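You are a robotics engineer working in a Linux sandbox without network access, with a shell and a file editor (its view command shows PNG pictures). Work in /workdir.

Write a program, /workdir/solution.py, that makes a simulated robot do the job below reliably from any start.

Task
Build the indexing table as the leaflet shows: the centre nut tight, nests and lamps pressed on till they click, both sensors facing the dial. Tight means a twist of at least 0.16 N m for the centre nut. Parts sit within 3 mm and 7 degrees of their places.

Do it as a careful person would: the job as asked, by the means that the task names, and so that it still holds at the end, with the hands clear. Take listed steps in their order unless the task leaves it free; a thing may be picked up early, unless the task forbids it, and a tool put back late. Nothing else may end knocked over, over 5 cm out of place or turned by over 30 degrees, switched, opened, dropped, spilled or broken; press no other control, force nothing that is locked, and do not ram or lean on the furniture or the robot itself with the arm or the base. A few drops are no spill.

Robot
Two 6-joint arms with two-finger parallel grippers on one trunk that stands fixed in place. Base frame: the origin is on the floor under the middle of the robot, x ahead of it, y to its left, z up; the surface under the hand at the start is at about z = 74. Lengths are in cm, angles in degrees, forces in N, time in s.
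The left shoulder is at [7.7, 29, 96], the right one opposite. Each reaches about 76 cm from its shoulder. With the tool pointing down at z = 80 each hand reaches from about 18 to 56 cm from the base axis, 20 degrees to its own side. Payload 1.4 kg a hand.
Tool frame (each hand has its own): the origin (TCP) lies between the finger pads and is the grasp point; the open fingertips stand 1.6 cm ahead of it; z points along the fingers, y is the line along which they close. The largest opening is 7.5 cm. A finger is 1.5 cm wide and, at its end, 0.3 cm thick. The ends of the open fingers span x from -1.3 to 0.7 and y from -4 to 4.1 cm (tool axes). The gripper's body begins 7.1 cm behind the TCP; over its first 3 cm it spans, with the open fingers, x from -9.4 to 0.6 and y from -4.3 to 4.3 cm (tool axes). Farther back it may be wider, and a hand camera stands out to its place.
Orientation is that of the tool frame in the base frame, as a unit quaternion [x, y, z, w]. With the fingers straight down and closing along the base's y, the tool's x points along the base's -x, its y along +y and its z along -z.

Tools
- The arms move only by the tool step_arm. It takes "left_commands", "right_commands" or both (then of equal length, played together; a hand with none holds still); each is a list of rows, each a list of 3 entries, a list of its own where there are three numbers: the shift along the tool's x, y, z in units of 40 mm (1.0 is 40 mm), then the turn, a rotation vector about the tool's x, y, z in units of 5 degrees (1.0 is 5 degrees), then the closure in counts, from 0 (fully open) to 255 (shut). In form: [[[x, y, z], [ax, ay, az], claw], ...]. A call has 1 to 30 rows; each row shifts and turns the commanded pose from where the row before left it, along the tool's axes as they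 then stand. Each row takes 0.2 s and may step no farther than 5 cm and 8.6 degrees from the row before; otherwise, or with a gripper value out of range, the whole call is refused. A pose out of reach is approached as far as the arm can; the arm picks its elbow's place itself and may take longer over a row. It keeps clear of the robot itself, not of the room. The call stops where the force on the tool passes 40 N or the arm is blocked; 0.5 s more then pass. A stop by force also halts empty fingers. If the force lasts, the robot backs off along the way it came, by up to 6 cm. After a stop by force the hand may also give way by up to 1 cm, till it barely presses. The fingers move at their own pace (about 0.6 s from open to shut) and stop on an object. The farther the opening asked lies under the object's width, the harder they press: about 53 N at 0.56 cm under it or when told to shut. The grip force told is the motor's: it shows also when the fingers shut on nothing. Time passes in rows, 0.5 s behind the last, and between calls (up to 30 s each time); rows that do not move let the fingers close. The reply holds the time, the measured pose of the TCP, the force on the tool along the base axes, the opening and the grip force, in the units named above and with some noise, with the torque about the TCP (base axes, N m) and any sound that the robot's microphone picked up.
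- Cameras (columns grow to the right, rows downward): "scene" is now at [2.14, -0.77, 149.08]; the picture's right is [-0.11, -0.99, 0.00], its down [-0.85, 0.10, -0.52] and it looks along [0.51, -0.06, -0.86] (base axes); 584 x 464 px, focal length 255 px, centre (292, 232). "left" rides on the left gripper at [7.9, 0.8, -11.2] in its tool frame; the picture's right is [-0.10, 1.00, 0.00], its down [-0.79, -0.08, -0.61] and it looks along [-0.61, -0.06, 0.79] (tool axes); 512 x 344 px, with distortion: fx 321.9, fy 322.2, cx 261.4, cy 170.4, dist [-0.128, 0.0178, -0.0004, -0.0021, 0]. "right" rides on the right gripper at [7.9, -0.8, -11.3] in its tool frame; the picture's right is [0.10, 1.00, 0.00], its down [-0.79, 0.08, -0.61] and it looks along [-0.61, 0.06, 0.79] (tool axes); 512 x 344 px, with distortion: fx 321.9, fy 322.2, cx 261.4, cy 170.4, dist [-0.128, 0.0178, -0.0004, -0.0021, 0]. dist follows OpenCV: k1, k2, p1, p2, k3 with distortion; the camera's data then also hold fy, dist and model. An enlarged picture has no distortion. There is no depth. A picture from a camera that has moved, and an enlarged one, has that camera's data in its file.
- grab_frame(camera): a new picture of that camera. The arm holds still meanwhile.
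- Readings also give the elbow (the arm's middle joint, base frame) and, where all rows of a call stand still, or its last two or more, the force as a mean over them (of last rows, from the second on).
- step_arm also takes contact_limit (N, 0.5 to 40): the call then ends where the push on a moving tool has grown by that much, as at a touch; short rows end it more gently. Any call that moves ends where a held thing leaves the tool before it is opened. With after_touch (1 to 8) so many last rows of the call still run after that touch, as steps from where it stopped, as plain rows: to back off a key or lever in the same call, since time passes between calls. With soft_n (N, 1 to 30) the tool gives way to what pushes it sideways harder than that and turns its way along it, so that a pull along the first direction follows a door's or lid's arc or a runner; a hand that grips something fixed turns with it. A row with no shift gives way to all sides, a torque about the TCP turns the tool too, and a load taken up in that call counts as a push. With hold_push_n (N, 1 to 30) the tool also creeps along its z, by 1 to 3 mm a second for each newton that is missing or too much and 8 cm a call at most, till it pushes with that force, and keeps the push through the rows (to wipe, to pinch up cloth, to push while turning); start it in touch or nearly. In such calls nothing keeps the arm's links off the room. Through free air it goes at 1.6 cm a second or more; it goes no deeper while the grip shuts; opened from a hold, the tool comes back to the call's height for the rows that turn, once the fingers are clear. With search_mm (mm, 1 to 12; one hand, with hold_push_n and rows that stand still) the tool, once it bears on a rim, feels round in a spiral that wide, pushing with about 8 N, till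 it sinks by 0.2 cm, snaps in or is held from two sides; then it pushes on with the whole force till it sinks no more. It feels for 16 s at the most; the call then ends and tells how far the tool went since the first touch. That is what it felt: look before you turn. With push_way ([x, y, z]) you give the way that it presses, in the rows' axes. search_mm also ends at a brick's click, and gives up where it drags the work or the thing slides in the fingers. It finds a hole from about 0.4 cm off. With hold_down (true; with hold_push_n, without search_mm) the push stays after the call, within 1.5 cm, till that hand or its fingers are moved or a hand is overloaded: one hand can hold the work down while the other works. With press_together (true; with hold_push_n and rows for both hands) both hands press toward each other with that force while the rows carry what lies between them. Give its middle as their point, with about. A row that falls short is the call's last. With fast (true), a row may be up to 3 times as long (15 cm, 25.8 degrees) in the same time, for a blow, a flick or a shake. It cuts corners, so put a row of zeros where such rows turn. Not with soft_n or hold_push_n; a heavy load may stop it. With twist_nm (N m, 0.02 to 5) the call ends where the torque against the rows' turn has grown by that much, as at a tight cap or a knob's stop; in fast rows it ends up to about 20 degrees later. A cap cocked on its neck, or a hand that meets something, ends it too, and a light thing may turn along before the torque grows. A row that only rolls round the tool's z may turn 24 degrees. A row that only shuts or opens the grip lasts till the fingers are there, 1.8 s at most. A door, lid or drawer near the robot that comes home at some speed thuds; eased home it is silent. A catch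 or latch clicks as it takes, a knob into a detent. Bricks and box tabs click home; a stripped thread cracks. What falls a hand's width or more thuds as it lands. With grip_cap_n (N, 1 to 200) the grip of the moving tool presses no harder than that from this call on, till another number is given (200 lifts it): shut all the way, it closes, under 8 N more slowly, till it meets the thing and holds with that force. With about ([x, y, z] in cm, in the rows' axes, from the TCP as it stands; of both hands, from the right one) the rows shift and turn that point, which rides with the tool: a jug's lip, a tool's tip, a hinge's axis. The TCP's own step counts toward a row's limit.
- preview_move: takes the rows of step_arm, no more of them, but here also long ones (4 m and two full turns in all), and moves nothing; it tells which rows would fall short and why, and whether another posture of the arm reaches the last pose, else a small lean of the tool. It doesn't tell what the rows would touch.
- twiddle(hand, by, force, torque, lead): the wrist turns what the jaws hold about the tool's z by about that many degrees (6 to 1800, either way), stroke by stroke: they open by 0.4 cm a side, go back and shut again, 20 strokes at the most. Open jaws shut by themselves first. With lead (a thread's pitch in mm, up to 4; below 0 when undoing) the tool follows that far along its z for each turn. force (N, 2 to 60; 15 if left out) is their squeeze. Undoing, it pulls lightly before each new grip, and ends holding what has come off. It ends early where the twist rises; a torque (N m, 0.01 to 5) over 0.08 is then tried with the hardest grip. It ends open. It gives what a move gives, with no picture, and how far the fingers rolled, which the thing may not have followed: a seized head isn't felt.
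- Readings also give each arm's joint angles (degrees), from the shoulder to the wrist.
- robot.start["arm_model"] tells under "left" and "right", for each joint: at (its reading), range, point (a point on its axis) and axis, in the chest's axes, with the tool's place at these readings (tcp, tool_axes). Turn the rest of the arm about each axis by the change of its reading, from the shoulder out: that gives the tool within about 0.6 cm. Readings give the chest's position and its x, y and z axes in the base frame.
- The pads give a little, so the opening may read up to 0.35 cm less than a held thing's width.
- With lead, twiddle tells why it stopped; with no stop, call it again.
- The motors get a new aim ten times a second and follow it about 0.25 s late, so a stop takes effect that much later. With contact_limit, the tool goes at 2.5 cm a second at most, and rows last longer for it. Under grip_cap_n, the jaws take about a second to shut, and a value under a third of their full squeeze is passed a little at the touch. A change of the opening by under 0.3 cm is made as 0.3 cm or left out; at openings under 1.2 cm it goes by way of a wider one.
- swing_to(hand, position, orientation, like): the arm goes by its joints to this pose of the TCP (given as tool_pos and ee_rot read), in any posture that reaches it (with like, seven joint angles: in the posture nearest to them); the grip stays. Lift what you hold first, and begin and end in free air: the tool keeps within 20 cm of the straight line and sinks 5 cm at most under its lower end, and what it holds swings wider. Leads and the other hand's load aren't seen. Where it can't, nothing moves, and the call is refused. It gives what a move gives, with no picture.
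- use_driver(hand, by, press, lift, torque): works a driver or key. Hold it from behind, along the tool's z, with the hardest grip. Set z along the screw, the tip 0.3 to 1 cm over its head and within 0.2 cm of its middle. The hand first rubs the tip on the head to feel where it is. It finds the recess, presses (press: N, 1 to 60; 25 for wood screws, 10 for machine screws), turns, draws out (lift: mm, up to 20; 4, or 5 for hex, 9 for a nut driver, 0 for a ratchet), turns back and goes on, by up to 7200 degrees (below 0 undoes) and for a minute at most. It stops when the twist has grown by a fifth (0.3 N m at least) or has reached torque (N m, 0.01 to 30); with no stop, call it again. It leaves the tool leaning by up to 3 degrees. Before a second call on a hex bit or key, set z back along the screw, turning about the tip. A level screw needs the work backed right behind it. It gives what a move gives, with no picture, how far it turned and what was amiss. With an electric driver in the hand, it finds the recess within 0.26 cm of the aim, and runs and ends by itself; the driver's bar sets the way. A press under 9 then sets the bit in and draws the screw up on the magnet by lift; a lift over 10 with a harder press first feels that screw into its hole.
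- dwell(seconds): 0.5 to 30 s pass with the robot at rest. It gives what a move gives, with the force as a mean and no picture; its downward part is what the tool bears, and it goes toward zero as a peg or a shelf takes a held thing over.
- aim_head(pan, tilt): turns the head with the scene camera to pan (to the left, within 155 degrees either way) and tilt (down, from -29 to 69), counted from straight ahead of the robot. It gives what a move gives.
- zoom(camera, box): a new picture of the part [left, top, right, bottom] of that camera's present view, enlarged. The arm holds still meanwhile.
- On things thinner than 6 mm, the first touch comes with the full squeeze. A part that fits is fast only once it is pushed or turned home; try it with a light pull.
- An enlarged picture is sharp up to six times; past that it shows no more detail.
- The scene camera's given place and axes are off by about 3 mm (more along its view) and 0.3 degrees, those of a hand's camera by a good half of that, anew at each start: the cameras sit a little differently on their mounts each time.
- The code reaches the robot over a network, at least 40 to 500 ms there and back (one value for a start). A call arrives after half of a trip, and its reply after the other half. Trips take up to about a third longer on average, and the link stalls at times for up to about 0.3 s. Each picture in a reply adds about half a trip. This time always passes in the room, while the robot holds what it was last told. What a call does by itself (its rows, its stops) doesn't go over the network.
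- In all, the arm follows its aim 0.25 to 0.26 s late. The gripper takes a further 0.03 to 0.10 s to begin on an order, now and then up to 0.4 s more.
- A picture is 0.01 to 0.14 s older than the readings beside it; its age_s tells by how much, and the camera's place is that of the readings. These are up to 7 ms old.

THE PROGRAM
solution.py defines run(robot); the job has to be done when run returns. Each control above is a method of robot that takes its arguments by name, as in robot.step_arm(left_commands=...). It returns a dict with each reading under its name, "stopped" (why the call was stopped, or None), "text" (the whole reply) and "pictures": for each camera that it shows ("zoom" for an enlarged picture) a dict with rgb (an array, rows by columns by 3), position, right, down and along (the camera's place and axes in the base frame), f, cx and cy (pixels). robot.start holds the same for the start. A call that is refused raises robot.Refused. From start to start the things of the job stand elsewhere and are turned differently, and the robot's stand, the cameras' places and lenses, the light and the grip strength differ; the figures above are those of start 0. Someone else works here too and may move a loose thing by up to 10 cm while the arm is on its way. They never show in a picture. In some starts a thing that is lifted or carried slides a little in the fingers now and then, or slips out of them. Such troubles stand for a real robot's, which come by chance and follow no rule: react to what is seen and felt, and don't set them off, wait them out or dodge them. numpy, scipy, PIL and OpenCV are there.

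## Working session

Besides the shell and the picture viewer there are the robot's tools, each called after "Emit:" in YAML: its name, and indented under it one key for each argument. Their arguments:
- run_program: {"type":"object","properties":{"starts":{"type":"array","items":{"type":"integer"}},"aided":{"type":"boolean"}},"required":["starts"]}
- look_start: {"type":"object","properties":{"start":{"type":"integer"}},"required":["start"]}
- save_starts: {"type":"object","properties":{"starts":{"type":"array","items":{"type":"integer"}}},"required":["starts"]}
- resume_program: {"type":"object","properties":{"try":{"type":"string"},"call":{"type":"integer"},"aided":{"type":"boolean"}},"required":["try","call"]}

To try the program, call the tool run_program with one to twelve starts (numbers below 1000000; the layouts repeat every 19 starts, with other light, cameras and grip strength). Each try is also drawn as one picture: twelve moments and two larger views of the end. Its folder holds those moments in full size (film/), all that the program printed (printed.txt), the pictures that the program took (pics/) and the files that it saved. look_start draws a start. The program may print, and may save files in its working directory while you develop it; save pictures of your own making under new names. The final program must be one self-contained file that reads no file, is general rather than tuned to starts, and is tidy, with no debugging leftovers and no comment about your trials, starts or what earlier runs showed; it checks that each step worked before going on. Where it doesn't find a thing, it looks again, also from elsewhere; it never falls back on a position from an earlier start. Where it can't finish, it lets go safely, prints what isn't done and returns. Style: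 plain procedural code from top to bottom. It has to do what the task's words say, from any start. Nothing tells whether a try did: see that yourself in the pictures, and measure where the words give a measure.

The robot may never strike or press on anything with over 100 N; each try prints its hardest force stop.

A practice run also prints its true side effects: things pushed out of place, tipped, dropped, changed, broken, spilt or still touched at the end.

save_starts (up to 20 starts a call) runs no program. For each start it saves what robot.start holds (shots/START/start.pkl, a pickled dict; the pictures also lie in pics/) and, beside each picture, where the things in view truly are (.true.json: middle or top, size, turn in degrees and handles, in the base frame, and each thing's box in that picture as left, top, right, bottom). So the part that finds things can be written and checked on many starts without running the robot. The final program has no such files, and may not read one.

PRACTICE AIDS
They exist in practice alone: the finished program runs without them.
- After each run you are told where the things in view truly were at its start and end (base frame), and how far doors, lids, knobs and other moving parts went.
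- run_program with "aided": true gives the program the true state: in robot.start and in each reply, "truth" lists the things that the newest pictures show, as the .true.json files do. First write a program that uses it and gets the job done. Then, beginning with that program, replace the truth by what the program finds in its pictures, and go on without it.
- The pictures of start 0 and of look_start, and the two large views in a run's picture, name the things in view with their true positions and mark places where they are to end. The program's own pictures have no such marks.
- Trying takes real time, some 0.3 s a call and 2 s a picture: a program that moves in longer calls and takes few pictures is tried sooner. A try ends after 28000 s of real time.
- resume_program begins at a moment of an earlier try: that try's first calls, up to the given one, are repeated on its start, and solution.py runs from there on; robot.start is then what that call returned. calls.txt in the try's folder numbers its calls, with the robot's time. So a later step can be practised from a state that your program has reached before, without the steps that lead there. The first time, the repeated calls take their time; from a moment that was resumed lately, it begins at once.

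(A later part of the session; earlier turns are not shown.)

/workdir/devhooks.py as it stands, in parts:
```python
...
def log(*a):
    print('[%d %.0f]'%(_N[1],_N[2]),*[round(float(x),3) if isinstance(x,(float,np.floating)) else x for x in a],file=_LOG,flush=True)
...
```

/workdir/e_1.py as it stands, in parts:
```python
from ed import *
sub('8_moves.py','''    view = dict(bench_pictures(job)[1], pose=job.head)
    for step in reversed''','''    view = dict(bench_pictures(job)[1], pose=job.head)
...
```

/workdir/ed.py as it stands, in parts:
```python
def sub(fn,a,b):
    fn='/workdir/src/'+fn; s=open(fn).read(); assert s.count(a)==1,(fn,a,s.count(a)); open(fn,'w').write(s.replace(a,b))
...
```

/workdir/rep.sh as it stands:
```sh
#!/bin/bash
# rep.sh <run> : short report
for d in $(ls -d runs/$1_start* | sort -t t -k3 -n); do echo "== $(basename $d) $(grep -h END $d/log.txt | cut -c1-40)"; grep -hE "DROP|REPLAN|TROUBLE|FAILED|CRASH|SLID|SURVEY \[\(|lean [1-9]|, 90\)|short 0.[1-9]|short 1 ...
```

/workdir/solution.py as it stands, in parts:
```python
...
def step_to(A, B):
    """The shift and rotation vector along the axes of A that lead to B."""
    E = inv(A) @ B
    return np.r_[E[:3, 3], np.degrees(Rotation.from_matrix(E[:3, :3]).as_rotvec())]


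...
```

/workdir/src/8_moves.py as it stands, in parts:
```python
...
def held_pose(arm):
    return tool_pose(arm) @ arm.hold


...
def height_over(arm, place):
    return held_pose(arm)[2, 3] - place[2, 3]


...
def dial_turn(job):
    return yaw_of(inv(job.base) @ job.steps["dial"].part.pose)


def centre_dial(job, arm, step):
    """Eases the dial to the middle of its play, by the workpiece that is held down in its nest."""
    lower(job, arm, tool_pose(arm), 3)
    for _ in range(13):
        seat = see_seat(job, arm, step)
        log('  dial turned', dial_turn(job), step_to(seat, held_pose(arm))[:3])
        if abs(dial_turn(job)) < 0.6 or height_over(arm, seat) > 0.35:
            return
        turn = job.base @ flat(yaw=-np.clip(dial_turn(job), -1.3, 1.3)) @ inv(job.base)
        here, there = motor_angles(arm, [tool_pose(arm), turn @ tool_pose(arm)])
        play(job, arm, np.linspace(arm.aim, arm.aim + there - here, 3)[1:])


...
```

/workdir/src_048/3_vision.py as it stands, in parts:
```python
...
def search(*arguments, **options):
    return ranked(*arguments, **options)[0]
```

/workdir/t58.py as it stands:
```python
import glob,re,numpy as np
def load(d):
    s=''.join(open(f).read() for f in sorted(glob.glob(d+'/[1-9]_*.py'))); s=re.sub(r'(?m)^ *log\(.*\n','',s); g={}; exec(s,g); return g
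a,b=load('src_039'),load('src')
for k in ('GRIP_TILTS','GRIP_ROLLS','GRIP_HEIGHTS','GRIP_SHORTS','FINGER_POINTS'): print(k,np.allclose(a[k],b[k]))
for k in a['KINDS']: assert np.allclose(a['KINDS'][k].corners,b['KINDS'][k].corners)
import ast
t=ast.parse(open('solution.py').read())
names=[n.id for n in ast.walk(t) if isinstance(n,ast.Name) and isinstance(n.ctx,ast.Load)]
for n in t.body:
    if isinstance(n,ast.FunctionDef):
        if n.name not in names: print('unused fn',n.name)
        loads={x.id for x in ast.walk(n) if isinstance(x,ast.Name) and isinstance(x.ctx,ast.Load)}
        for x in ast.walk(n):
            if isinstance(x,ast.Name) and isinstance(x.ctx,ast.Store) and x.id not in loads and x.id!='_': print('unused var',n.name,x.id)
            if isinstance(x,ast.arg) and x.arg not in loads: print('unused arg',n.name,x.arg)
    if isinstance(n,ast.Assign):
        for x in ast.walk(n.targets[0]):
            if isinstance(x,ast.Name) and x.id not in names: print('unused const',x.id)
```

Emit:
run_program:
  starts: [297,298,299,300,301,302,303,304,305,306,307,314]

```text
start 297: the program ran to its end; ended at 1621 s after 1266 calls; force stops 0; side effects: none; picture: runs/050_start297/film.png
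truly, at the start (base frame, cm): short bush middle [52.4, -29.2, 74.6], turned -20.0 degrees; tall bush middle [48.5, 40.7, 74.9], turned 51.0 degrees; drive crank middle [51.5, -48.7, 75.4], turned 150.0 degrees; star wheel middle [69.4, 44.6, 75.8], turned -176.0 degrees; dial plate middle [54.0, 23.5, 75.1], turned -158.0 degrees; red workpiece middle [30.6, -26.8, 75.2], turned 171.0 degrees; yellow workpiece middle [31.0, -13.9, 75.2], turned -132.0 degrees; green workpiece middle [69.9, -25.3, 75.2], turned -64.0 degrees; blue workpiece middle [67.7, -37.0, 75.2], turned 21.0 degrees; sensor post middle [37.7, 24.8, 77.6], turned -41.0 degrees; light sensor middle [70.6, 30.4, 75.4], turned 138.0 degrees; sensor post middle [42.7, 38.9, 77.6], turned 84.0 degrees; light sensor middle [47.8, 48.8, 75.4], turned -20.0 degrees; centre nut middle [33.2, 12.5, 74.8], turned 32.0 degrees; dial nest middle [44.7, -23.8, 74.9], turned 64.0 degrees; dial nest middle [33.2, -45.6, 74.9], turned 116.0 degrees
truly, at the end (base frame, cm): short bush middle [46.0, -5.0, 77.2], turned -39.0 degrees; tall bush middle [46.0, 2.0, 77.5], turned 26.0 degrees; drive crank middle [46.0, -6.0, 79.2], turned -90.0 degrees; dial plate middle [46.0, 2.0, 82.1], turned -179.0 degrees; red workpiece middle [40.5, 1.9, 83.9], turned 80.0 degrees; yellow workpiece middle [46.1, -3.4, 83.9], turned 141.0 degrees; green workpiece middle [51.4, 2.0, 83.9], turned -62.0 degrees; blue workpiece middle [45.9, 7.4, 83.9], turned 110.0 degrees; sensor post middle [55.6, 2.0, 80.2], turned -90.0 degrees; light sensor middle [46.0, 11.2, 84.2], turned 0.0 degrees; sensor post middle [46.0, 11.6, 80.2], turned -180.0 degrees; light sensor middle [55.1, 2.0, 84.2], turned -89.0 degrees; centre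 nut middle [46.0, 2.0, 84.1], turned 102.0 degrees; dial nest middle [51.4, 2.1, 82.6], turned 165.0 degrees; dial nest middle [45.9, 7.4, 82.6], turned -73.0 degrees; dial nest middle [40.6, 1.9, 82.6], turned -24.0 degrees

start 298: the program ran to its end; ended at 1950 s after 1262 calls; force stops 0; side effects: none; picture: runs/050_start298/film.png
truly, at the start (base frame, cm): short bush middle [59.7, -23.4, 74.6], turned 17.0 degrees; tall bush middle [39.3, 49.5, 74.9], turned -65.0 degrees; drive crank middle [73.4, -18.3, 75.4], turned -36.0 degrees; star wheel middle [40.6, 57.9, 75.8], turned 165.0 degrees; dial plate middle [55.9, 37.3, 75.1], turned 139.0 degrees; red workpiece middle [40.4, -8.6, 75.2], turned -50.0 degrees; yellow workpiece middle [70.6, -35.8, 75.2], turned 157.0 degrees; green workpiece middle [64.3, 13.8, 75.2], turned -130.0 degrees; blue workpiece middle [32.7, -19.9, 75.2], turned 144.0 degrees; sensor post middle [57.1, 58.7, 77.6], turned -92.0 degrees; light sensor middle [51.2, 53.8, 75.4], turned -16.0 degrees; sensor post middle [34.3, 32.6, 77.6], turned -158.0 degrees; light sensor middle [34.7, 40.4, 75.4], turned 109.0 degrees; centre nut middle [33.4, 10.3, 74.8], turned 126.0 degrees; dial nest middle [47.7, -16.4, 74.9], turned -160.0 degrees; dial nest middle [45.6, -31.1, 74.9], turned -63.0 degrees
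truly, at the end (base frame, cm): short bush middle [46.0, 5.0, 77.2], turned 124.0 degrees; tall bush middle [46.0, 12.0, 77.5], turned 60.0 degrees; drive crank middle [46.0, 4.0, 79.2], turned -90.0 degrees; star wheel middle [46.0, 12.0, 80.2], turned -1.0 degrees; dial plate middle [46.0, 12.0, 82.1], turned -91.0 degrees; red workpiece middle [40.6, 12.2, 83.9], turned 127.0 degrees; yellow workpiece middle [45.8, 6.6, 83.9], turned 161.0 degrees; green workpiece middle [51.4, 11.8, 83.9], turned -133.0 degrees; blue workpiece middle [46.1, 17.4, 83.9], turned -131.0 degrees; sensor post middle [46.0, 21.6, 80.2], turned -180.0 degrees; light sensor middle [55.2, 12.0, 84.2], turned -90.0 degrees; sensor post middle [55.6, 12.0, 80.2], turned -90.0 degrees; light sensor middle [46.0, 21.1, 84.2], turned 0.0 degrees; centre nut middle [46.0, 12.0, 84.1], turned -64.0 degrees; dial nest middle [51.4, 11.8, 82.6], turned -47.0 degrees; dial nest middle [40.6, 12.1, 82.6], turned 44.0 degrees
short bush: it isn't where it was

start 299: the program ran to its end; ended at 1880 s after 1241 calls; force stops 0; side effects: none; picture: runs/050_start299/film.png
truly, at the start (base frame, cm): short bush middle [58.5, -23.3, 74.6], turned -75.0 degrees; tall bush middle [30.3, -2.2, 74.9], turned -41.0 degrees; drive crank middle [47.3, -25.4, 75.4], turned -6.0 degrees; star wheel middle [36.0, 36.0, 75.8], turned -74.0 degrees; dial plate middle [51.4, 34.5, 75.1], turned 0.0 degrees; red workpiece middle [70.8, -17.1, 75.2], turned -170.0 degrees; yellow workpiece middle [46.9, -12.8, 75.2], turned 138.0 degrees; green workpiece middle [65.6, 3.1, 75.2], turned -15.0 degrees; blue workpiece middle [51.4, -38.7, 75.2], turned -6.0 degrees; sensor post middle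 [41.6, 55.0, 77.6], turned 84.0 degrees; light sensor middle [36.0, 55.8, 75.4], turned -52.0 degrees; sensor post middle [31.0, 48.0, 77.6], turned 19.0 degrees; light sensor middle [66.3, 53.5, 75.4], turned 82.0 degrees; centre nut middle [62.1, 27.7, 74.8], turned -96.0 degrees; dial nest middle [58.6, -16.6, 74.9], turned 161.0 degrees; dial nest middle [62.3, 12.0, 74.9], turned 175.0 degrees
truly, at the end (base frame, cm): short bush middle [46.0, 5.0, 77.2], turned -45.0 degrees; tall bush middle [46.0, 12.0, 77.5], turned 23.0 degrees; drive crank middle [46.0, 4.0, 79.2], turned -90.0 degrees; star wheel middle [46.0, 12.0, 80.2], turned -180.0 degrees; dial plate middle [46.0, 12.0, 82.1], turned 180.0 degrees; red workpiece middle [40.5, 12.0, 83.9], turned -142.0 degrees; yellow workpiece middle [45.9, 6.6, 83.9], turned 48.0 degrees; green workpiece middle [51.3, 12.0, 83.9], turned -18.0 degrees; blue workpiece middle [46.0, 17.4, 83.9], turned -127.0 degrees; sensor post middle [46.0, 21.6, 80.2], turned 179.0 degrees; light sensor middle [55.1, 12.0, 84.2], turned -90.0 degrees; sensor post middle [55.6, 12.0, 80.2], turned -90.0 degrees; light sensor middle [46.0, 21.2, 84.2], turned -1.0 degrees; centre nut middle [46.0, 12.0, 84.1], turned -96.0 degrees; dial nest middle [40.6, 12.0, 82.6], turned 145.0 degrees; dial nest middle [46.0, 6.6, 82.6], turned 101.0 degrees
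nest for yellow: it isn't where it was

start 300: the program ran to its end; ended at 1961 s after 1430 calls; force stops 0; side effects: none; picture: runs/050_start300/film.png
truly, at the start (base frame, cm): short bush middle [33.1, -18.6, 74.6], turned -138.0 degrees; tall bush middle [41.2, 43.3, 74.9], turned -98.0 degrees; drive crank middle [35.9, -28.4, 75.4], turned 28.0 degrees; star wheel middle [33.9, 27.1, 75.8], turned -155.0 degrees; dial plate middle [56.6, 25.1, 75.1], turned 175.0 degrees; red workpiece middle [55.2, -26.3, 75.2], turned 167.0 degrees; yellow workpiece middle [54.5, -34.8, 75.2], turned -81.0 degrees; green workpiece middle [48.9, -28.7, 75.2], turned 92.0 degrees; blue workpiece middle [38.1, -41.7, 75.2], turned 173.0 degrees; sensor post middle [35.1, 17.5, 77.6], turned 136.0 degrees; light sensor middle [44.8, 21.2, 75.4], turned 47.0 degrees; sensor post middle [43.3, 32.9, 77.6], turned -38.0 degrees; light sensor middle [53.1, 52.6, 75.4], turned -174.0 degrees; centre nut middle [33.0, 9.9, 74.8], turned -164.0 degrees; dial nest middle [61.9, -12.4, 74.9], turned -168.0 degrees; dial nest middle [32.8, -1.2, 74.9], turned -147.0 degrees
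truly, at the end (base frame, cm): short bush middle [46.0, -5.0, 77.2], turned -138.0 degrees; tall bush middle [46.0, 2.0, 77.5], turned 122.0 degrees; drive crank middle [46.0, -6.0, 79.2], turned -90.0 degrees; star wheel middle [46.0, 2.0, 80.2], turned -179.0 degrees; dial plate middle [46.0, 2.0, 82.1], turned -179.0 degrees; red workpiece middle [40.7, 1.9, 83.9], turned 69.0 degrees; yellow workpiece middle [46.1, -3.4, 83.9], turned -169.0 degrees; green workpiece middle [51.4, 2.1, 83.9], turned 34.0 degrees; blue workpiece middle [46.0, 7.3, 83.9], turned 126.0 degrees; sensor post middle [46.0, 11.6, 80.2], turned 1.0 degrees; light sensor middle [46.0, 11.1, 84.2], turned 0.0 degrees; sensor post middle [55.6, 2.0, 80.2], turned -90.0 degrees; light sensor middle [55.2, 2.0, 84.2], turned -90.0 degrees; centre nut middle [46.0, 2.0, 84.1], turned -170.0 degrees; dial nest middle [40.6, 1.9, 82.6], turned 146.0 degrees; dial nest middle [46.0, 7.4, 82.6], turned 78.0 degrees
dial: it slipped out of the fingers
far post: it slipped out of the fingers
left post: it slipped out of the fingers

start 301: the program ran to its end; ended at 2024 s after 1318 calls; force stops 0; side effects: none; picture: runs/050_start301/film.png
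truly, at the start (base frame, cm): short bush middle [39.2, -14.2, 74.6], turned 106.0 degrees; tall bush middle [37.7, 12.8, 74.9], turned 161.0 degrees; drive crank middle [59.6, -34.2, 75.4], turned -101.0 degrees; star wheel middle [38.3, 32.4, 75.8], turned 39.0 degrees; dial plate middle [55.3, 36.1, 75.1], turned -94.0 degrees; red workpiece middle [46.3, -21.6, 75.2], turned 128.0 degrees; yellow workpiece middle [40.8, -26.1, 75.2], turned -174.0 degrees; green workpiece middle [50.1, -14.3, 75.2], turned -56.0 degrees; blue workpiece middle [42.5, -48.5, 75.2], turned -170.0 degrees; sensor post middle [40.2, 21.5, 77.6], turned -68.0 degrees; light sensor middle [68.8, 38.5, 75.4], turned 98.0 degrees; sensor post middle [70.5, 51.4, 77.6], turned -29.0 degrees; light sensor middle [41.9, 43.3, 75.4], turned -10.0 degrees; centre nut middle [55.2, 55.4, 74.8], turned -15.0 degrees; dial nest middle [36.6, -0.8, 74.9], turned -103.0 degrees; dial nest middle [67.8, -17.5, 74.9], turned 52.0 degrees
truly, at the end (base frame, cm): short bush middle [51.0, 0.0, 77.2], turned 41.0 degrees; tall bush middle [51.0, 7.0, 77.5], turned 15.0 degrees; drive crank middle [51.0, -1.0, 79.2], turned -90.0 degrees; star wheel middle [51.0, 7.0, 80.2], turned 2.0 degrees; dial plate middle [51.0, 7.0, 82.1], turned -89.0 degrees; red workpiece middle [45.6, 6.9, 83.9], turned 65.0 degrees; yellow workpiece middle [51.0, 1.6, 83.9], turned 120.0 degrees; green workpiece middle [56.3, 7.0, 83.9], turned -57.0 degrees; blue workpiece middle [51.0, 12.4, 83.9], turned 171.0 degrees; sensor post middle [60.6, 7.0, 80.2], turned 0.0 degrees; light sensor middle [51.0, 16.2, 84.2], turned 0.0 degrees; sensor post middle [51.0, 16.6, 80.2], turned 0.0 degrees; light sensor middle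 [60.2, 7.0, 84.2], turned -90.0 degrees; centre nut middle [51.0, 7.0, 84.1], turned -35.0 degrees; dial nest middle [50.9, 12.4, 82.6], turned 127.0 degrees; dial nest middle [51.0, 1.6, 82.6], turned 98.0 degrees
nest for green: it isn't where it was

start 302: the program ran to its end; ended at 1623 s after 1231 calls; force stops 0; side effects: none; picture: runs/050_start302/film.png
truly, at the start (base frame, cm): short bush middle [30.2, 11.0, 74.6], turned -20.0 degrees; tall bush middle [30.3, 20.2, 74.9], turned 8.0 degrees; drive crank middle [34.0, -22.7, 75.4], turned -8.0 degrees; star wheel middle [35.9, 30.8, 75.8], turned -85.0 degrees; dial plate middle [53.5, 26.0, 75.1], turned 36.0 degrees; red workpiece middle [61.5, -24.4, 75.2], turned -108.0 degrees; yellow workpiece middle [35.0, -33.6, 75.2], turned -73.0 degrees; green workpiece middle [34.4, -45.4, 75.2], turned -179.0 degrees; blue workpiece middle [44.5, -43.7, 75.2], turned -17.0 degrees; sensor post middle [41.9, 51.2, 77.6], turned 57.0 degrees; light sensor middle [64.1, 43.4, 75.4], turned -12.0 degrees; sensor post middle [37.8, 19.5, 77.6], turned -70.0 degrees; light sensor middle [58.0, 42.3, 75.4], turned 125.0 degrees; centre nut middle [61.9, -2.3, 74.8], turned 68.0 degrees; dial nest middle [66.2, -13.8, 74.9], turned -165.0 degrees; dial nest middle [31.5, 3.6, 74.9], turned 116.0 degrees
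truly, at the end (base frame, cm): short bush middle [46.0, -5.0, 77.2], turned -79.0 degrees; tall bush middle [46.0, 2.0, 77.5], turned -56.0 degrees; drive crank middle [46.0, -6.0, 79.2], turned -90.0 degrees; star wheel middle [46.0, 2.0, 80.2], turned -89.0 degrees; dial plate middle [46.0, 2.0, 82.1], turned 90.0 degrees; red workpiece middle [40.6, 1.9, 83.9], turned -150.0 degrees; yellow workpiece middle [46.0, -3.4, 83.9], turned -122.0 degrees; green workpiece middle [51.3, 2.1, 83.9], turned -175.0 degrees; blue workpiece middle [46.0, 7.4, 83.9], turned -42.0 degrees; sensor post middle [46.0, 11.6, 80.2], turned -179.0 degrees; light sensor middle [46.0, 11.1, 84.2], turned 1.0 degrees; sensor post middle [55.6, 2.0, 80.2], turned 0.0 degrees; light sensor middle [55.2, 2.0, 84.2], turned -90.0 degrees; centre nut middle [46.0, 2.0, 84.1], turned 99.0 degrees; dial nest middle [40.6, 2.0, 82.6], turned 146.0 degrees; dial nest middle [46.0, 7.4, 82.6], turned -59.0 degrees
centre nut: it isn't where it was

start 303: the program ran to its end; ended at 1666 s after 1181 calls; force stops 0; side effects: none; picture: runs/050_start303/film.png
truly, at the start (base frame, cm): short bush middle [60.1, -16.7, 74.6], turned 50.0 degrees; tall bush middle [48.9, 59.0, 74.9], turned 37.0 degrees; drive crank middle [35.4, -3.8, 75.4], turned -149.0 degrees; star wheel middle [29.9, 38.7, 75.8], turned 122.0 degrees; dial plate middle [48.0, 41.6, 75.1], turned -81.0 degrees; red workpiece middle [38.5, -22.3, 75.2], turned 1.0 degrees; yellow workpiece middle [29.6, -32.7, 75.2], turned -166.0 degrees; green workpiece middle [25.6, -13.0, 75.2], turned 22.0 degrees; blue workpiece middle [46.1, -5.2, 75.2], turned 147.0 degrees; sensor post middle [37.6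, 54.5, 77.6], turned 172.0 degrees; light sensor middle [54.6, 56.3, 75.4], turned 71.0 degrees; sensor post middle [62.6, 62.7, 77.6], turned 153.0 degrees; light sensor middle [62.5, 39.8, 75.4], turned 157.0 degrees; dial nest middle [62.2, 1.4, 74.9], turned 173.0 degrees; dial nest middle [60.3, 12.2, 74.9], turned -47.0 degrees; dial nest middle [35.8, -34.7, 74.9], turned 143.0 degrees
truly, at the end (base frame, cm): short bush middle [41.0, 10.0, 77.2], turned 109.0 degrees; drive crank middle [41.0, 9.0, 79.2], turned -90.0 degrees; star wheel middle [41.0, 17.0, 80.2], turned 90.0 degrees; dial plate middle [41.0, 17.0, 82.1], turned -90.0 degrees; red workpiece middle [35.5, 17.0, 83.9], turned -35.0 degrees; yellow workpiece middle [41.0, 11.6, 83.9], turned 164.0 degrees; green workpiece middle [46.4, 17.0, 83.9], turned 37.0 degrees; blue workpiece middle [41.0, 22.4, 83.9], turned 41.0 degrees; sensor post middle [50.6, 17.0, 80.2], turned 90.0 degrees; light sensor middle [50.1, 17.0, 84.2], turned -90.0 degrees; sensor post middle [41.0, 26.6, 80.2], turned 90.0 degrees; light sensor middle [41.0, 26.1, 84.2], turned 0.0 degrees; centre nut middle [41.0, 17.0, 84.1], turned -47.0 degrees; dial nest middle [35.6, 17.0, 82.6], turned 152.0 degrees; dial nest middle [46.4, 17.0, 82.6], turned -17.0 degrees; dial nest middle [41.0, 11.6, 82.6], turned 143.0 degrees
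red lamp: it isn't where it was

start 304: the program ran to its end; ended at 2080 s after 1259 calls; force stops 0; side effects: none; picture: runs/050_start304/film.png
truly, at the start (base frame, cm): short bush middle [31.6, -18.4, 74.6], turned 41.0 degrees; tall bush middle [51.5, 18.7, 74.9], turned -76.0 degrees; drive crank middle [32.2, -30.2, 75.4], turned 146.0 degrees; star wheel middle [39.4, 37.1, 75.8], turned 179.0 degrees; dial plate middle [69.6, 38.9, 75.1], turned -157.0 degrees; red workpiece middle [48.1, -42.7, 75.2], turned -153.0 degrees; yellow workpiece middle [30.9, -9.7, 75.2], turned 45.0 degrees; green workpiece middle [34.9, -50.9, 75.2], turned 61.0 degrees; blue workpiece middle [67.4, -32.7, 75.2], turned -131.0 degrees; sensor post middle [37.6, 27.2, 77.6], turned 137.0 degrees; light sensor middle [48.7, 39.6, 75.4], turned -104.0 degrees; sensor post middle [61.8, 13.7, 77.6], turned -41.0 degrees; light sensor middle [31.7, 38.9, 75.4], turned 109.0 degrees; centre nut middle [31.3, 3.8, 74.8], turned 169.0 degrees; dial nest middle [45.3, -32.2, 74.9], turned 119.0 degrees; dial nest middle [45.7, -21.7, 74.9], turned 49.0 degrees
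truly, at the end (base frame, cm): short bush middle [46.0, -5.0, 77.2], turned -44.0 degrees; tall bush middle [46.0, 2.0, 77.5], turned -77.0 degrees; drive crank middle [46.0, -6.0, 79.2], turned -90.0 degrees; star wheel middle [46.0, 2.0, 80.2], turned 91.0 degrees; dial plate middle [46.0, 2.0, 82.1], turned -179.0 degrees; red workpiece middle [40.6, 1.8, 83.9], turned -177.0 degrees; yellow workpiece middle [46.1, -3.4, 83.9], turned -43.0 degrees; green workpiece middle [51.4, 2.1, 83.9], turned 66.0 degrees; blue workpiece middle [45.9, 7.3, 83.9], turned -41.0 degrees; sensor post middle [55.6, 2.0, 80.2], turned 90.0 degrees; light sensor middle [55.2, 2.0, 84.2], turned -90.0 degrees; sensor post middle [46.0, 11.6, 80.2], turned -90.0 degrees; light sensor middle [46.0, 11.1, 84.2], turned 0.0 degrees; centre nut middle [46.0, 2.0, 84.1], turned -111.0 degrees; dial nest middle [46.1, -3.4, 82.6], turned -16.0 degrees; dial nest middle [51.4, 2.1, 82.6], turned -20.0 degrees
tall bush: it slipped out of the fingers

start 305: the program ran to its end; ended at 1756 s after 1314 calls; force stops 0; side effects: none; picture: runs/050_start305/film.png
truly, at the start (base frame, cm): short bush middle [33.7, 19.0, 74.6], turned 65.0 degrees; tall bush middle [31.0, 32.5, 74.9], turned -80.0 degrees; drive crank middle [58.7, -40.2, 75.4], turned 168.0 degrees; star wheel middle [42.2, 55.7, 75.8], turned -168.0 degrees; dial plate middle [46.7, 37.1, 75.1], turned 6.0 degrees; red workpiece middle [59.9, -8.3, 75.2], turned -43.0 degrees; yellow workpiece middle [44.8, -42.5, 75.2], turned -165.0 degrees; green workpiece middle [54.6, -29.3, 75.2], turned -19.0 degrees; blue workpiece middle [49.0, -28.8, 75.2], turned 141.0 degrees; light sensor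 middle [54.9, 55.9, 75.4], turned -158.0 degrees; sensor post middle [33.0, 38.6, 77.6], turned 26.0 degrees; light sensor middle [59.1, 30.2, 75.4], turned 45.0 degrees; centre nut middle [62.0, 23.3, 74.8], turned -141.0 degrees; dial nest middle [34.1, -7.8, 74.9], turned 73.0 degrees; dial nest middle [32.6, 3.4, 74.9], turned -5.0 degrees; dial nest middle [61.3, 2.5, 74.9], turned 113.0 degrees
truly, at the end (base frame, cm): short bush middle [46.0, 5.0, 77.2], turned -66.0 degrees; tall bush middle [46.0, 12.0, 77.5], turned -79.0 degrees; drive crank middle [46.0, 4.0, 79.2], turned -90.0 degrees; star wheel middle [46.0, 12.0, 80.2], turned 0.0 degrees; dial plate middle [46.0, 12.0, 82.1], turned 0.0 degrees; red workpiece middle [40.6, 12.0, 83.9], turned 0.0 degrees; yellow workpiece middle [45.9, 6.6, 83.9], turned 152.0 degrees; green workpiece middle [51.3, 12.0, 83.9], turned -63.0 degrees; blue workpiece middle [46.0, 17.3, 83.9], turned 105.0 degrees; sensor post middle [46.0, 21.6, 80.2], turned 0.0 degrees; light sensor middle [46.0, 21.1, 84.2], turned -1.0 degrees; sensor post middle [55.6, 12.0, 80.2], turned 90.0 degrees; light sensor middle [55.1, 12.0, 84.2], turned -90.0 degrees; centre nut middle [46.0, 12.0, 84.1], turned -71.0 degrees; dial nest middle [46.0, 17.4, 82.6], turned -38.0 degrees; dial nest middle [51.4, 12.0, 82.6], turned 114.0 degrees
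left post: it slipped out of the fingers

start 306: the program ran to its end; ended at 1908 s after 1429 calls; force stops 0; side effects: none; picture: runs/050_start306/film.png
truly, at the start (base frame, cm): short bush middle [58.8, -23.5, 74.6], turned 43.0 degrees; tall bush middle [34.7, 33.5, 74.9], turned -81.0 degrees; drive crank middle [39.8, -44.1, 75.4], turned -162.0 degrees; star wheel middle [55.4, 44.9, 75.8], turned -150.0 degrees; dial plate middle [59.5, 26.0, 75.1], turned -82.0 degrees; red workpiece middle [52.6, -55.6, 75.2], turned -58.0 degrees; yellow workpiece middle [76.4, -35.2, 75.2], turned 49.0 degrees; green workpiece middle [44.7, -33.4, 75.2], turned -155.0 degrees; blue workpiece middle [34.6, -26.8, 75.2], turned 30.0 degrees; sensor post middle [55.1, 13.2, 77.6], turned 96.0 degrees; light sensor middle [68.4, 3.6, 75.4], turned -105.0 degrees; sensor post middle [39.9, 29.8, 77.6], turned -121.0 degrees; light sensor middle [36.5, 39.3, 75.4], turned 19.0 degrees; centre nut middle [36.9, 2.1, 74.8], turned 114.0 degrees; dial nest middle [69.7, -6.0, 74.9], turned 67.0 degrees; dial nest middle [64.7, -33.0, 74.9], turned -115.0 degrees
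truly, at the end (base frame, cm): short bush middle [51.0, -10.0, 77.2], turned 119.0 degrees; tall bush middle [51.0, -3.0, 77.5], turned -121.0 degrees; drive crank middle [51.0, -11.0, 79.2], turned -91.0 degrees; star wheel middle [51.0, -3.0, 80.2], turned 180.0 degrees; dial plate middle [51.0, -3.0, 82.1], turned -90.0 degrees; red workpiece middle [45.6, -3.0, 83.9], turned -29.0 degrees; yellow workpiece middle [51.0, -8.4, 83.9], turned 77.0 degrees; green workpiece middle [56.4, -3.0, 83.9], turned 153.0 degrees; blue workpiece middle [51.1, 2.4, 83.9], turned -26.0 degrees; sensor post middle [51.0, 6.6, 80.2], turned -1.0 degrees; light sensor middle [51.0, 6.2, 84.2], turned -1.0 degrees; sensor post middle [60.6, -3.0, 80.2], turned 90.0 degrees; light sensor middle [60.1, -3.1, 84.2], turned -90.0 degrees; centre nut middle [51.0, -3.0, 84.1], turned 125.0 degrees; dial nest middle [45.6, -3.0, 82.6], turned 42.0 degrees; dial nest middle [51.0, -8.4, 82.6], turned 154.0 degrees
tall bush: it slipped out of the fingers
nest for green: it isn't where it was

start 307: the program ran to its end; ended at 2028 s after 1215 calls; force stops 0; side effects: none; picture: runs/050_start307/film.png
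truly, at the start (base frame, cm): short bush middle [40.9, -32.7, 74.6], turned 149.0 degrees; tall bush middle [29.1, 49.5, 74.9], turned -147.0 degrees; drive crank middle [33.4, -23.6, 75.4], turned -161.0 degrees; star wheel middle [37.0, 26.3, 75.8], turned 45.0 degrees; dial plate middle [53.5, 30.6, 75.1], turned 173.0 degrees; red workpiece middle [31.1, -4.3, 75.2], turned 71.0 degrees; yellow workpiece middle [63.1, -32.6, 75.2], turned 161.0 degrees; green workpiece middle [66.9, -10.0, 75.2], turned -65.0 degrees; blue workpiece middle [50.0, -38.6, 75.2], turned -145.0 degrees; sensor post middle [48.8, 48.0, 77.6], turned 178.0 degrees; sensor post middle [64.9, 30.4, 77.6], turned -82.0 degrees; light sensor middle [35.4, 54.9, 75.4], turned -16.0 degrees; centre nut middle [32.6, 42.6, 74.8], turned -18.0 degrees; dial nest middle [44.1, -22.7, 74.9], turned -54.0 degrees; dial nest middle [73.9, -16.6, 74.9], turned 180.0 degrees; dial nest middle [62.5, 10.4, 74.9], turned 117.0 degrees
truly, at the end (base frame, cm): tall bush middle [46.0, 7.0, 77.5], turned 22.0 degrees; drive crank middle [46.0, -1.0, 79.2], turned -90.0 degrees; star wheel middle [46.0, 7.0, 80.2], turned 1.0 degrees; dial plate middle [46.0, 7.0, 82.1], turned -179.0 degrees; red workpiece middle [40.5, 6.9, 83.9], turned -5.0 degrees; yellow workpiece middle [46.0, 1.6, 83.9], turned 157.0 degrees; green workpiece middle [51.3, 7.0, 83.9], turned -62.0 degrees; blue workpiece middle [46.0, 12.4, 83.9], turned -176.0 degrees; sensor post middle [55.6, 7.0, 80.2], turned 90.0 degrees; light sensor middle [46.0, 16.1, 84.2], turned 1.0 degrees; sensor post middle [46.0, 16.6, 80.2], turned -179.0 degrees; light sensor middle [55.1, 7.0, 84.2], turned -90.0 degrees; centre nut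 middle [46.0, 7.0, 84.1], turned -39.0 degrees; dial nest middle [46.0, 1.6, 82.6], turned -19.0 degrees; dial nest middle [40.6, 6.9, 82.6], turned -168.0 degrees; dial nest middle [45.9, 12.4, 82.6], turned -154.0 degrees

start 314: the program ran to its end; ended at 1690 s after 1206 calls; force stops 0; side effects: none; picture: runs/050_start314/film.png
truly, at the start (base frame, cm): short bush middle [41.4, -20.5, 74.6], turned -68.0 degrees; tall bush middle [40.8, 17.9, 74.9], turned 43.0 degrees; drive crank middle [37.8, -48.2, 75.4], turned 167.0 degrees; star wheel middle [37.9, 34.0, 75.8], turned -140.0 degrees; dial plate middle [56.4, 23.9, 75.1], turned -171.0 degrees; red workpiece middle [66.5, -41.7, 75.2], turned -50.0 degrees; yellow workpiece middle [53.7, -47.6, 75.2], turned 110.0 degrees; green workpiece middle [33.7, -16.6, 75.2], turned 168.0 degrees; blue workpiece middle [44.0, -32.7, 75.2], turned 51.0 degrees; light sensor middle [51.9, 45.3, 75.4], turned -81.0 degrees; sensor post middle [69.0, 41.8, 77.6], turned 170.0 degrees; light sensor middle [58.1, 35.8, 75.4], turned 107.0 degrees; centre nut middle [34.9, 18.4, 74.8], turned -43.0 degrees; dial nest middle [68.5, -34.6, 74.9], turned -165.0 degrees; dial nest middle [55.5, -19.8, 74.9], turned 35.0 degrees; dial nest middle [31.7, 3.5, 74.9], turned -113.0 degrees
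truly, at the end (base frame, cm): short bush middle [46.0, -5.0, 77.2], turned 162.0 degrees; tall bush middle [46.0, 2.0, 77.5], turned -127.0 degrees; drive crank middle [46.0, -6.0, 79.2], turned -90.0 degrees; star wheel middle [46.0, 2.0, 80.2], turned 179.0 degrees; dial plate middle [46.0, 2.0, 82.1], turned 179.0 degrees; red workpiece middle [40.6, 2.0, 83.9], turned -91.0 degrees; yellow workpiece middle [46.0, -3.4, 83.9], turned 164.0 degrees; green workpiece middle [51.4, 1.9, 83.9], turned 156.0 degrees; blue workpiece middle [46.1, 7.3, 83.9], turned 8.0 degrees; sensor post middle [55.6, 2.0, 80.2], turned -90.0 degrees; light sensor middle [55.2, 2.0, 84.2], turned -90.0 degrees; sensor post middle [46.0, 11.6, 80.2], turned 90.0 degrees; light sensor middle [46.0, 11.2, 84.2], turned 0.0 degrees; centre nut middle [46.0, 2.0, 84.1], turned 12.0 degrees; dial nest middle [40.6, 2.0, 82.6], turned 157.0 degrees; dial nest middle [45.9, -3.4, 82.6], turned -144.0 degrees
```

```bash
cd /workdir; python3 - <<'EOF'
import glob,re,numpy as np
for d in sorted(glob.glob('runs/050_start*')):
    out=[]; seq=[]; 
    def flush():
        global seq
        if seq:
            a=np.array(seq); out.append('%.1f>%.1f n%d z%.2f xy%.2f'%(a[0,0],a[-1,0],len(a),a[:,3].max(),np.hypot(a[:,1],a[:,2]).max())); seq=[]
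    for l in open(d+'/log.txt'):
        if 'dial turned' in l: seq.append([float(x) for x in re.findall(r'-?\d+\.?\d*',l.split('turned')[1])])
        elif re.search('SEATED red work',l): flush()
        elif re.search('FIRST END|AGAIN END|FINAL|SPOILT',l): out.append('[%s %.1f]'%(l.split()[2][:2],float(l.split()[-1])))
        elif re.search('TROUBLE (setup|last)|CRASH',l): out.append(l[:80])
    print(d[-3:],' '.join(out))
EOF
```

```text
297 -2.7>-0.5 n7 z-0.10 xy0.14 [FI 0.2] -2.6>-0.5 n12 z0.00 xy0.14 [SP 2.3] 2.5>0.2 n6 z-0.05 xy0.13 [AG 0.1] 2.4>0.2 n7 z-0.03 xy0.09 [SP -2.4] -2.7>-0.2 n12 z-0.03 xy0.14 [FI 0.8]
298 2.5>0.3 n8 z-0.04 xy0.37 -2.0>0.3 n8 z-0.04 xy0.12 [FI 0.5] -1.9>-0.6 n8 z-0.09 xy0.14 [SP 2.1] 2.2>0.5 n7 z-0.08 xy0.14 [AG 0.3] 1.9>0.4 n6 z0.03 xy0.10 [SP -1.9] [FI -1.5]
299 1.0>0.4 n7 z-0.05 xy0.21 [FI -0.1] -2.3>-0.6 n8 z0.02 xy0.12 [SP 2.3] 2.3>0.3 n6 z-0.05 xy0.12 [AG 0.0] 2.2>0.4 n6 z-0.03 xy0.12 [SP -1.8] -2.2>-0.5 n8 z-0.01 xy0.14 [FI -0.0]
300 -1.8>-0.6 n6 z-0.08 xy0.16 [FI 0.4] -1.8>-0.2 n6 z-0.15 xy0.16 [SP 2.5] 2.6>0.4 n7 z-0.02 xy0.12 [AG -0.1] 2.5>0.4 n9 z-0.05 xy0.07 [SP -2.2] -2.7>-0.2 n11 z-0.05 xy0.19 [FI 0.5]
301 1.3>0.5 n9 z-0.15 xy0.17 [FI -0.2] -2.8>-0.6 n8 z0.04 xy0.10 [SP 2.2] 2.1>0.5 n7 z-0.01 xy0.12 [AG -0.1] 2.3>0.5 n7 z0.01 xy0.08 [SP -2.1] -2.6>0.1 n9 z0.06 xy0.06 [FI 0.7]
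302 -2.9>-0.6 n10 z0.04 xy0.18 [FI 0.8] -1.8>-0.6 n8 z0.02 xy0.11 [SP 2.3] -0.2>-0.2 n1 z-0.05 xy0.19 [AG 0.1] 2.3>0.5 n7 z-0.09 xy0.11 [SP -2.2] -2.6>-0.1 n10 z-0.00 xy0.09 [FI 0.5]
303 0.5>0.5 n1 z-0.07 xy0.23 [FI 0.5] -1.9>-0.3 n9 z0.01 xy0.13 [SP 2.4] 2.2>0.5 n5 z-0.07 xy0.16 [AG -0.1] 2.2>0.5 n7 z-0.05 xy0.11 [SP -2.2] -2.4>-0.4 n7 z-0.03 xy0.11 [FI -0.1]
304 -0.9>-0.5 n4 z-0.14 xy0.10 [FI -0.4] -2.8>-0.2 n11 z-0.03 xy0.11 [SP 2.3] 2.5>0.6 n7 z-0.07 xy0.08 [AG 0.2] 2.4>0.1 n7 z0.06 xy0.06 [SP -2.4] -2.3>0.1 n10 z-0.04 xy0.12 [FI 1.2]
305 -1.4>-0.6 n3 z-0.06 xy0.07 [FI -0.3] -2.9>-0.5 n11 z-0.05 xy0.17 [SP 2.1] 1.8>0.5 n5 z-0.03 xy0.13 [AG 0.2] 2.3>0.2 n7 z-0.03 xy0.12 [SP -2.2] -2.3>-0.2 n9 z-0.03 xy0.14 [FI 0.1]
306 -1.8>-0.4 n6 z-0.10 xy0.23 [FI 0.6] -1.8>-0.4 n6 z-0.06 xy0.18 [SP 2.0] 1.8>0.2 n7 z0.03 xy0.19 [AG 0.0] 2.3>0.1 n8 z-0.00 xy0.12 [SP -2.7] -2.9>-0.5 n7 z-0.08 xy0.19 [FI 0.0]
307 -2.5>-0.1 n10 z-0.08 xy0.13 [FI 0.8] -1.5>-0.2 n9 z0.01 xy0.13 [SP 2.4] 2.6>-1.1 n13 z-0.03 xy0.09 [AG -1.1] 1.3>0.4 n6 z-0.03 xy0.10 [SP -2.2] -2.2>0.1 n9 z-0.04 xy0.13 [FI 0.7]
314 1.3>0.4 n5 z0.05 xy0.18 [FI 1.2] -0.6>-0.5 n2 z-0.02 xy0.09 [SP 1.5] [AG 1.6] 4.3>0.6 n12 z0.04 xy0.08 [SP -1.8] -1.6>-0.4 n5 z0.04 xy0.06 [FI -0.5]
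```

```bash
cd /workdir && grep -nE "dial turned|carrier dial|TURN BACK|SEATED|FIRST END" runs/050_start298/log.txt | sed -n '/SEATED yellow/,/FIRST END/p' | cut -c1-130 | head -50; ./rep.sh 050 150 30 | grep -vE "SLID|END"
```

```text
791:[805 1335]   SEATED yellow workpiece [ 0.03  0.06  0.01 -0.78 -0.13 -0.  ] 1.0 86
822:[831 1380]   carrier dial [-0.03 -0.    0.04 -0.04  0.03  0.06] 0.852 445 yaw 1.762
829:[837 1393]   carrier dial [-0.04 -0.    0.03 -0.04  0.    0.17] 0.821 390 yaw 1.936
830:[837 1393]   dial turned 2.522 [-0.03 -0.1  -0.16]
833:[839 1395]   carrier dial [-0.04 -0.    0.04 -0.04  0.01 -0.07] 0.812 389 yaw 1.87
834:[839 1395]   dial turned 2.457 [-0.03 -0.14 -0.15]
837:[841 1397]   carrier dial [-0.04  0.01  0.04 -0.04  0.01 -0.44] 0.818 385 yaw 1.432
838:[841 1397]   dial turned 2.019 [-0.02 -0.18 -0.11]
841:[843 1398]   carrier dial [-0.03 -0.    0.02 -0.02 -0.   -0.06] 0.742 388 yaw 1.375
842:[843 1398]   dial turned 1.962 [-0.01 -0.29 -0.05]
845:[845 1400]   carrier dial [-0.03  0.    0.03 -0.03  0.   -0.54] 0.781 383 yaw 0.837
846:[845 1400]   dial turned 1.424 [-0.02 -0.3  -0.04]
849:[847 1402]   carrier dial [-0.03  0.    0.02 -0.02  0.   -0.39] 0.799 378 yaw 0.448
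850:[847 1402]   dial turned 1.035 [-0.04 -0.32 -0.06]
853:[849 1404]   carrier dial [-0.03 -0.01  0.02 -0.01 -0.01 -0.34] 0.768 375 yaw 0.106
854:[849 1404]   dial turned 0.693 [-0.03 -0.35 -0.04]
857:[851 1405]   carrier dial [-0.03 -0.    0.02 -0.01 -0.   -0.41] 0.781 365 yaw -0.301
858:[851 1405]   dial turned 0.286 [-0.02 -0.37 -0.04]
861:[855 1410]   carrier dial [ 0.02  0.05  0.03 -0.11  0.03 -2.45] 0.74 558 yaw -2.755
868:[856 1410]   SEATED red workpiece [ 0.02 -0.03  0.03  0.08  0.01  0.  ] 1.0 86
899:[883 1452]   SEATED far post [-0.    0.   -0.08 -0.09 -0.16 -0.22] 0.935 62
930:[914 1499]   SEATED left post [-0.01  0.02 -0.01  0.03  0.32  0.46] 0.864 140
1067:[950 1555]   SEATED far sensor [-0.05  0.01 -0.03  0.11  0.52  0.17] 0.935 138
1204:[987 1610]   SEATED left sensor [ 0.    0.01 -0.    0.06 -0.1   0.35] 0.906 127
1242:[1021 1667]   SEATED green lamp [-0.06 -0.03 -0.   -0.31  0.21 -0.  ] 0.917 132
1277:[1056 1721]   SEATED red lamp [-0.01  0.    0.05  0.09  0.13 -0.  ] 0.985 68
1278:[1069 1730]   carrier dial [-0.03 -0.04  0.03  0.01 -0.15  0.26] 0.823 914 yaw -2.494
1287:[1069 1730] TURN BACK -1.907 left 0.0 0.0 None
1327:[1088 1761]   carrier dial [ 0.   -0.01  0.02 -0.02  0.07 -0.05] 0.878 384 yaw -2.548
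1328:[1088 1761]   dial turned -1.961 [ 0.11  0.02 -0.09]
1331:[1090 1762]   carrier dial [ 0.   -0.01  0.02 -0.03  0.06 -0.03] 0.878 386 yaw -2.582
1332:[1090 1762]   dial turned -1.995 [ 0.1   0.02 -0.09]
1335:[1092 1764]   carrier dial [ 0.   -0.01  0.02 -0.03  0.05 -0.05] 0.886 394 yaw -2.628
1336:[1092 1764]   dial turned -2.041 [ 0.1   0.02 -0.11]
1339:[1094 1766]   carrier dial [-0.   -0.01  0.02 -0.05  0.04  0.08] 0.873 401 yaw -2.553
1340:[1094 1766]   dial turned -1.966 [ 0.1   0.03 -0.07]
1343:[1096 1768]   carrier dial [-0.   -0.01  0.02 -0.05  0.02  0.06] 0.87 399 yaw -2.495
1344:[1096 1768]   dial turned -1.909 [ 0.09  0.07 -0.09]
1347:[1098 1769]   carrier dial [-0.   -0.    0.02 -0.06 -0.    0.13] 0.875 400 yaw -2.369
1348:[1098 1769]   dial turned -1.782 [ 0.1   0.07 -0.12]
1351:[1100 1771]   carrier dial [-0.02 -0.    0.02 -0.05 -0.    0.51] 0.891 402 yaw -1.86
1352:[1100 1771]   dial turned -1.273 [ 0.09  0.07 -0.08]
1355:[1102 1773]   carrier dial [-0.03 -0.01  0.02 -0.06  0.05  1.52] 0.873 403 yaw -0.335
1356:[1102 1773]   dial turned 0.252 [ 0.09  0.07 -0.04]
1359:[1106 1777]   carrier dial [-0.01 -0.    0.02 -0.06 -0.04  0.15] 0.895 497 yaw -0.188
1366:[1107 1777]   SEATED red workpiece [ 0.04  0.   -0.05  0.06  0.1  -0.  ] 1.0 86
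1367:[1119 1786]   carrier dial [-0.05 -0.05  0.03  0.05 -0.15  0.15] 0.829 913 yaw -0.038
1376:[1119 1786] FIRST END 20 0.549
[168 223] REPLAN [-1.09 1.12 -0. -0.01 0.01 -0.97]
[92 152] TROUBLE short bush it isn't where it was 
[106 161] SURVEY [('short bush', ([ 55.93, -26.55, 74. ]), False)]
[169 261] REPLAN [ 0.26 0.12 0. 0. 0. -19.13]
[497 853] TROUBLE nest for yellow it isn't where it was 
[513 862] SURVEY [('nest', ([ 65.8 , -15.94, 74. ]), False)]
[206 277] TROUBLE dial it slipped out of the fingers 
[222 284] SURVEY [('dial', ([55.42, 24.52, 74.02]), False)]
[896 1239] TROUBLE far post it slipped out of the fingers 
[911 1245] SURVEY [('post', ([35. , 16.8, 74. ]), False)]
[957 1329] TROUBLE left post it slipped out of the fingers 
[972 1335] SURVEY [('post', None, True)]
[975 1371] find post True [(0.39, [42.5, -18.1, 75.5], 90), (0.37, [43.5, -13.6, 78.1], 90), (0.33, [37.2, -21.3, 75.5], 90)]
[50 73] CARRY red lamp -> (([ 45., -39.]), 0) right tilt 63.0 short 0.9 slant 0.0 cost 48.543 from [ 79.85 -26.36 74. ] lean 0
[517 884] TROUBLE nest for green it isn't where it was 
[531 892] SURVEY [('nest', ([ 63.41, -15.25, 74. ]), False)]
[653 1092] CARRY nest -> (([ 40., -16.]), 0) right tilt 57.0 short 0.9 slant 0.0 cost 19.269 from [70.54 -0.34 74. ] lean 0
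[233 332] TROUBLE centre nut it isn't where it was 
[249 340] SURVEY [('nut', ([66.26, 4.44, 74. ]), False)]
[939 1418] TROUBLE red lamp it isn't where it was 
[953 1427] SURVEY [('red lamp', ([ 54.05, -12.55, 74. ]), False)]
[67 112] TROUBLE tall bush it slipped out of the fingers 
[81 121] SURVEY [('tall bush', ([54.2 , 17.28, 74. ]), False)]
[849 1202] TROUBLE left post it slipped out of the fingers 
[862 1208] SURVEY [('post', ([48.01, 28.87, 75.41]), True)]
[862 1208] CARRY post -> (([38., 54.]), 0) left tilt 64.5 short 0.0 slant 0.0 cost 5.1 from [48.01 28.87 75.41] lean 89
[70 88] TROUBLE tall bush it slipped out of the fingers 
[84 97] SURVEY [('nest', ([67.94, -7.13, 74. ]), False)]
[580 836] TROUBLE nest for green it isn't where it was 
[594 844] SURVEY [('nest', ([ 68.99, -39.87, 74. ]), False)]
```

```bash
cd /workdir && python3 - <<'EOF'
from ed import *
sub('8_moves.py','''        if abs(dial_turn(job)) < 0.6 or height_over(arm, seat) > 0.35:
''','''        if abs(dial_turn(job)) < 0.6 or np.abs(step_to(seat, held_pose(arm))[:3]).max() > 0.3:
''')
EOF
python3 build.py && python3 t58.py 2>&1 | grep -v True; awk 'length>120' solution.py | wc -l; grep -nE "\blog\(|open\(|pickle|shot\(|keep_survey|traceback" solution.py; python3 -m pyflakes solution.py 2>&1 | head; wc -l solution.py; rm -rf src_051; cp -r src src_051; cp solution.py solution_051.py
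```

```text
Traceback (most recent call last):
  File "/workdir/t58.py", line 5, in <module>
    for k in ('GRIP_TILTS','GRIP_ROLLS','GRIP_HEIGHTS','GRIP_SHORTS','FINGER_POINTS'): print(k,np.allclose(a[k],b[k]))
                                                                                               ~~~~~~~~~~~^^^^^^^^^^^
ValueError: operands could not be broadcast together with shapes (249,) (345,) 
0
python3.13: No module named pyflakes
2071 solution.py
```

```bash
cd /workdir && sed -i '2,6d' t58.py && python3 t58.py; python3 - <<'EOF'
import ast,builtins
src=open('/workdir/solution.py').read(); t=ast.parse(src); g={}; exec(src,g)
import symtable
def walk(tb):
    for s in tb.get_symbols():
        if s.is_global() and s.is_referenced() and s.get_name() not in g and not hasattr(builtins,s.get_name()): print('undefined',tb.get_name(),s.get_name())
    for c in tb.get_children(): walk(c)
walk(symtable.symtable(src,'s','exec'))
EOF
sed -n '/^def survey/,/^def look_from/p' solution.py; df -h /workdir | tail -1
```

```text
unused fn run
undefined top size
undefined top shade
undefined top side
undefined top y
undefined top tilt
undefined top height
undefined top slant
undefined top short
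undefined top way
undefined top roll
def survey(job):
    """Sees with the head camera which parts are still where they were, and gives its finds of the others."""
    view = dict(bench_pictures(job)[1], pose=job.head)
    if next_step(job) is None:
        see_turn(job, view, job.steps["dial"], np.eye(4), [])
    for step in reversed(done_steps(job)):
        if step.rise < 2 and not step.fasten and all(other.on != step.name for other in done_steps(job)):
            found = fit(view, KINDS[step.kind].model, step.part.pose, (0.15, 0.15, 0.05, 0.5, 0.5, 3),
                        fixed_solids(job, step.part))
            if found["count"] > 40 and found["share"] < 0.66:
                step.part.pose, step.part = None, None
    for part in loose_parts(job):
        if in_sight(job, view, part):
            find = locate_at(view, part.kind, part.pose, fixed_solids(job, part), part.astray)
            part.pose = find.pose if find.score > 0.35 else None
    finds = find_parts(job, view)
    return finds


def look_from(job, arm, point, turn, tilt, distance):
/dev/vda        252G   48G   34G  59% /
```

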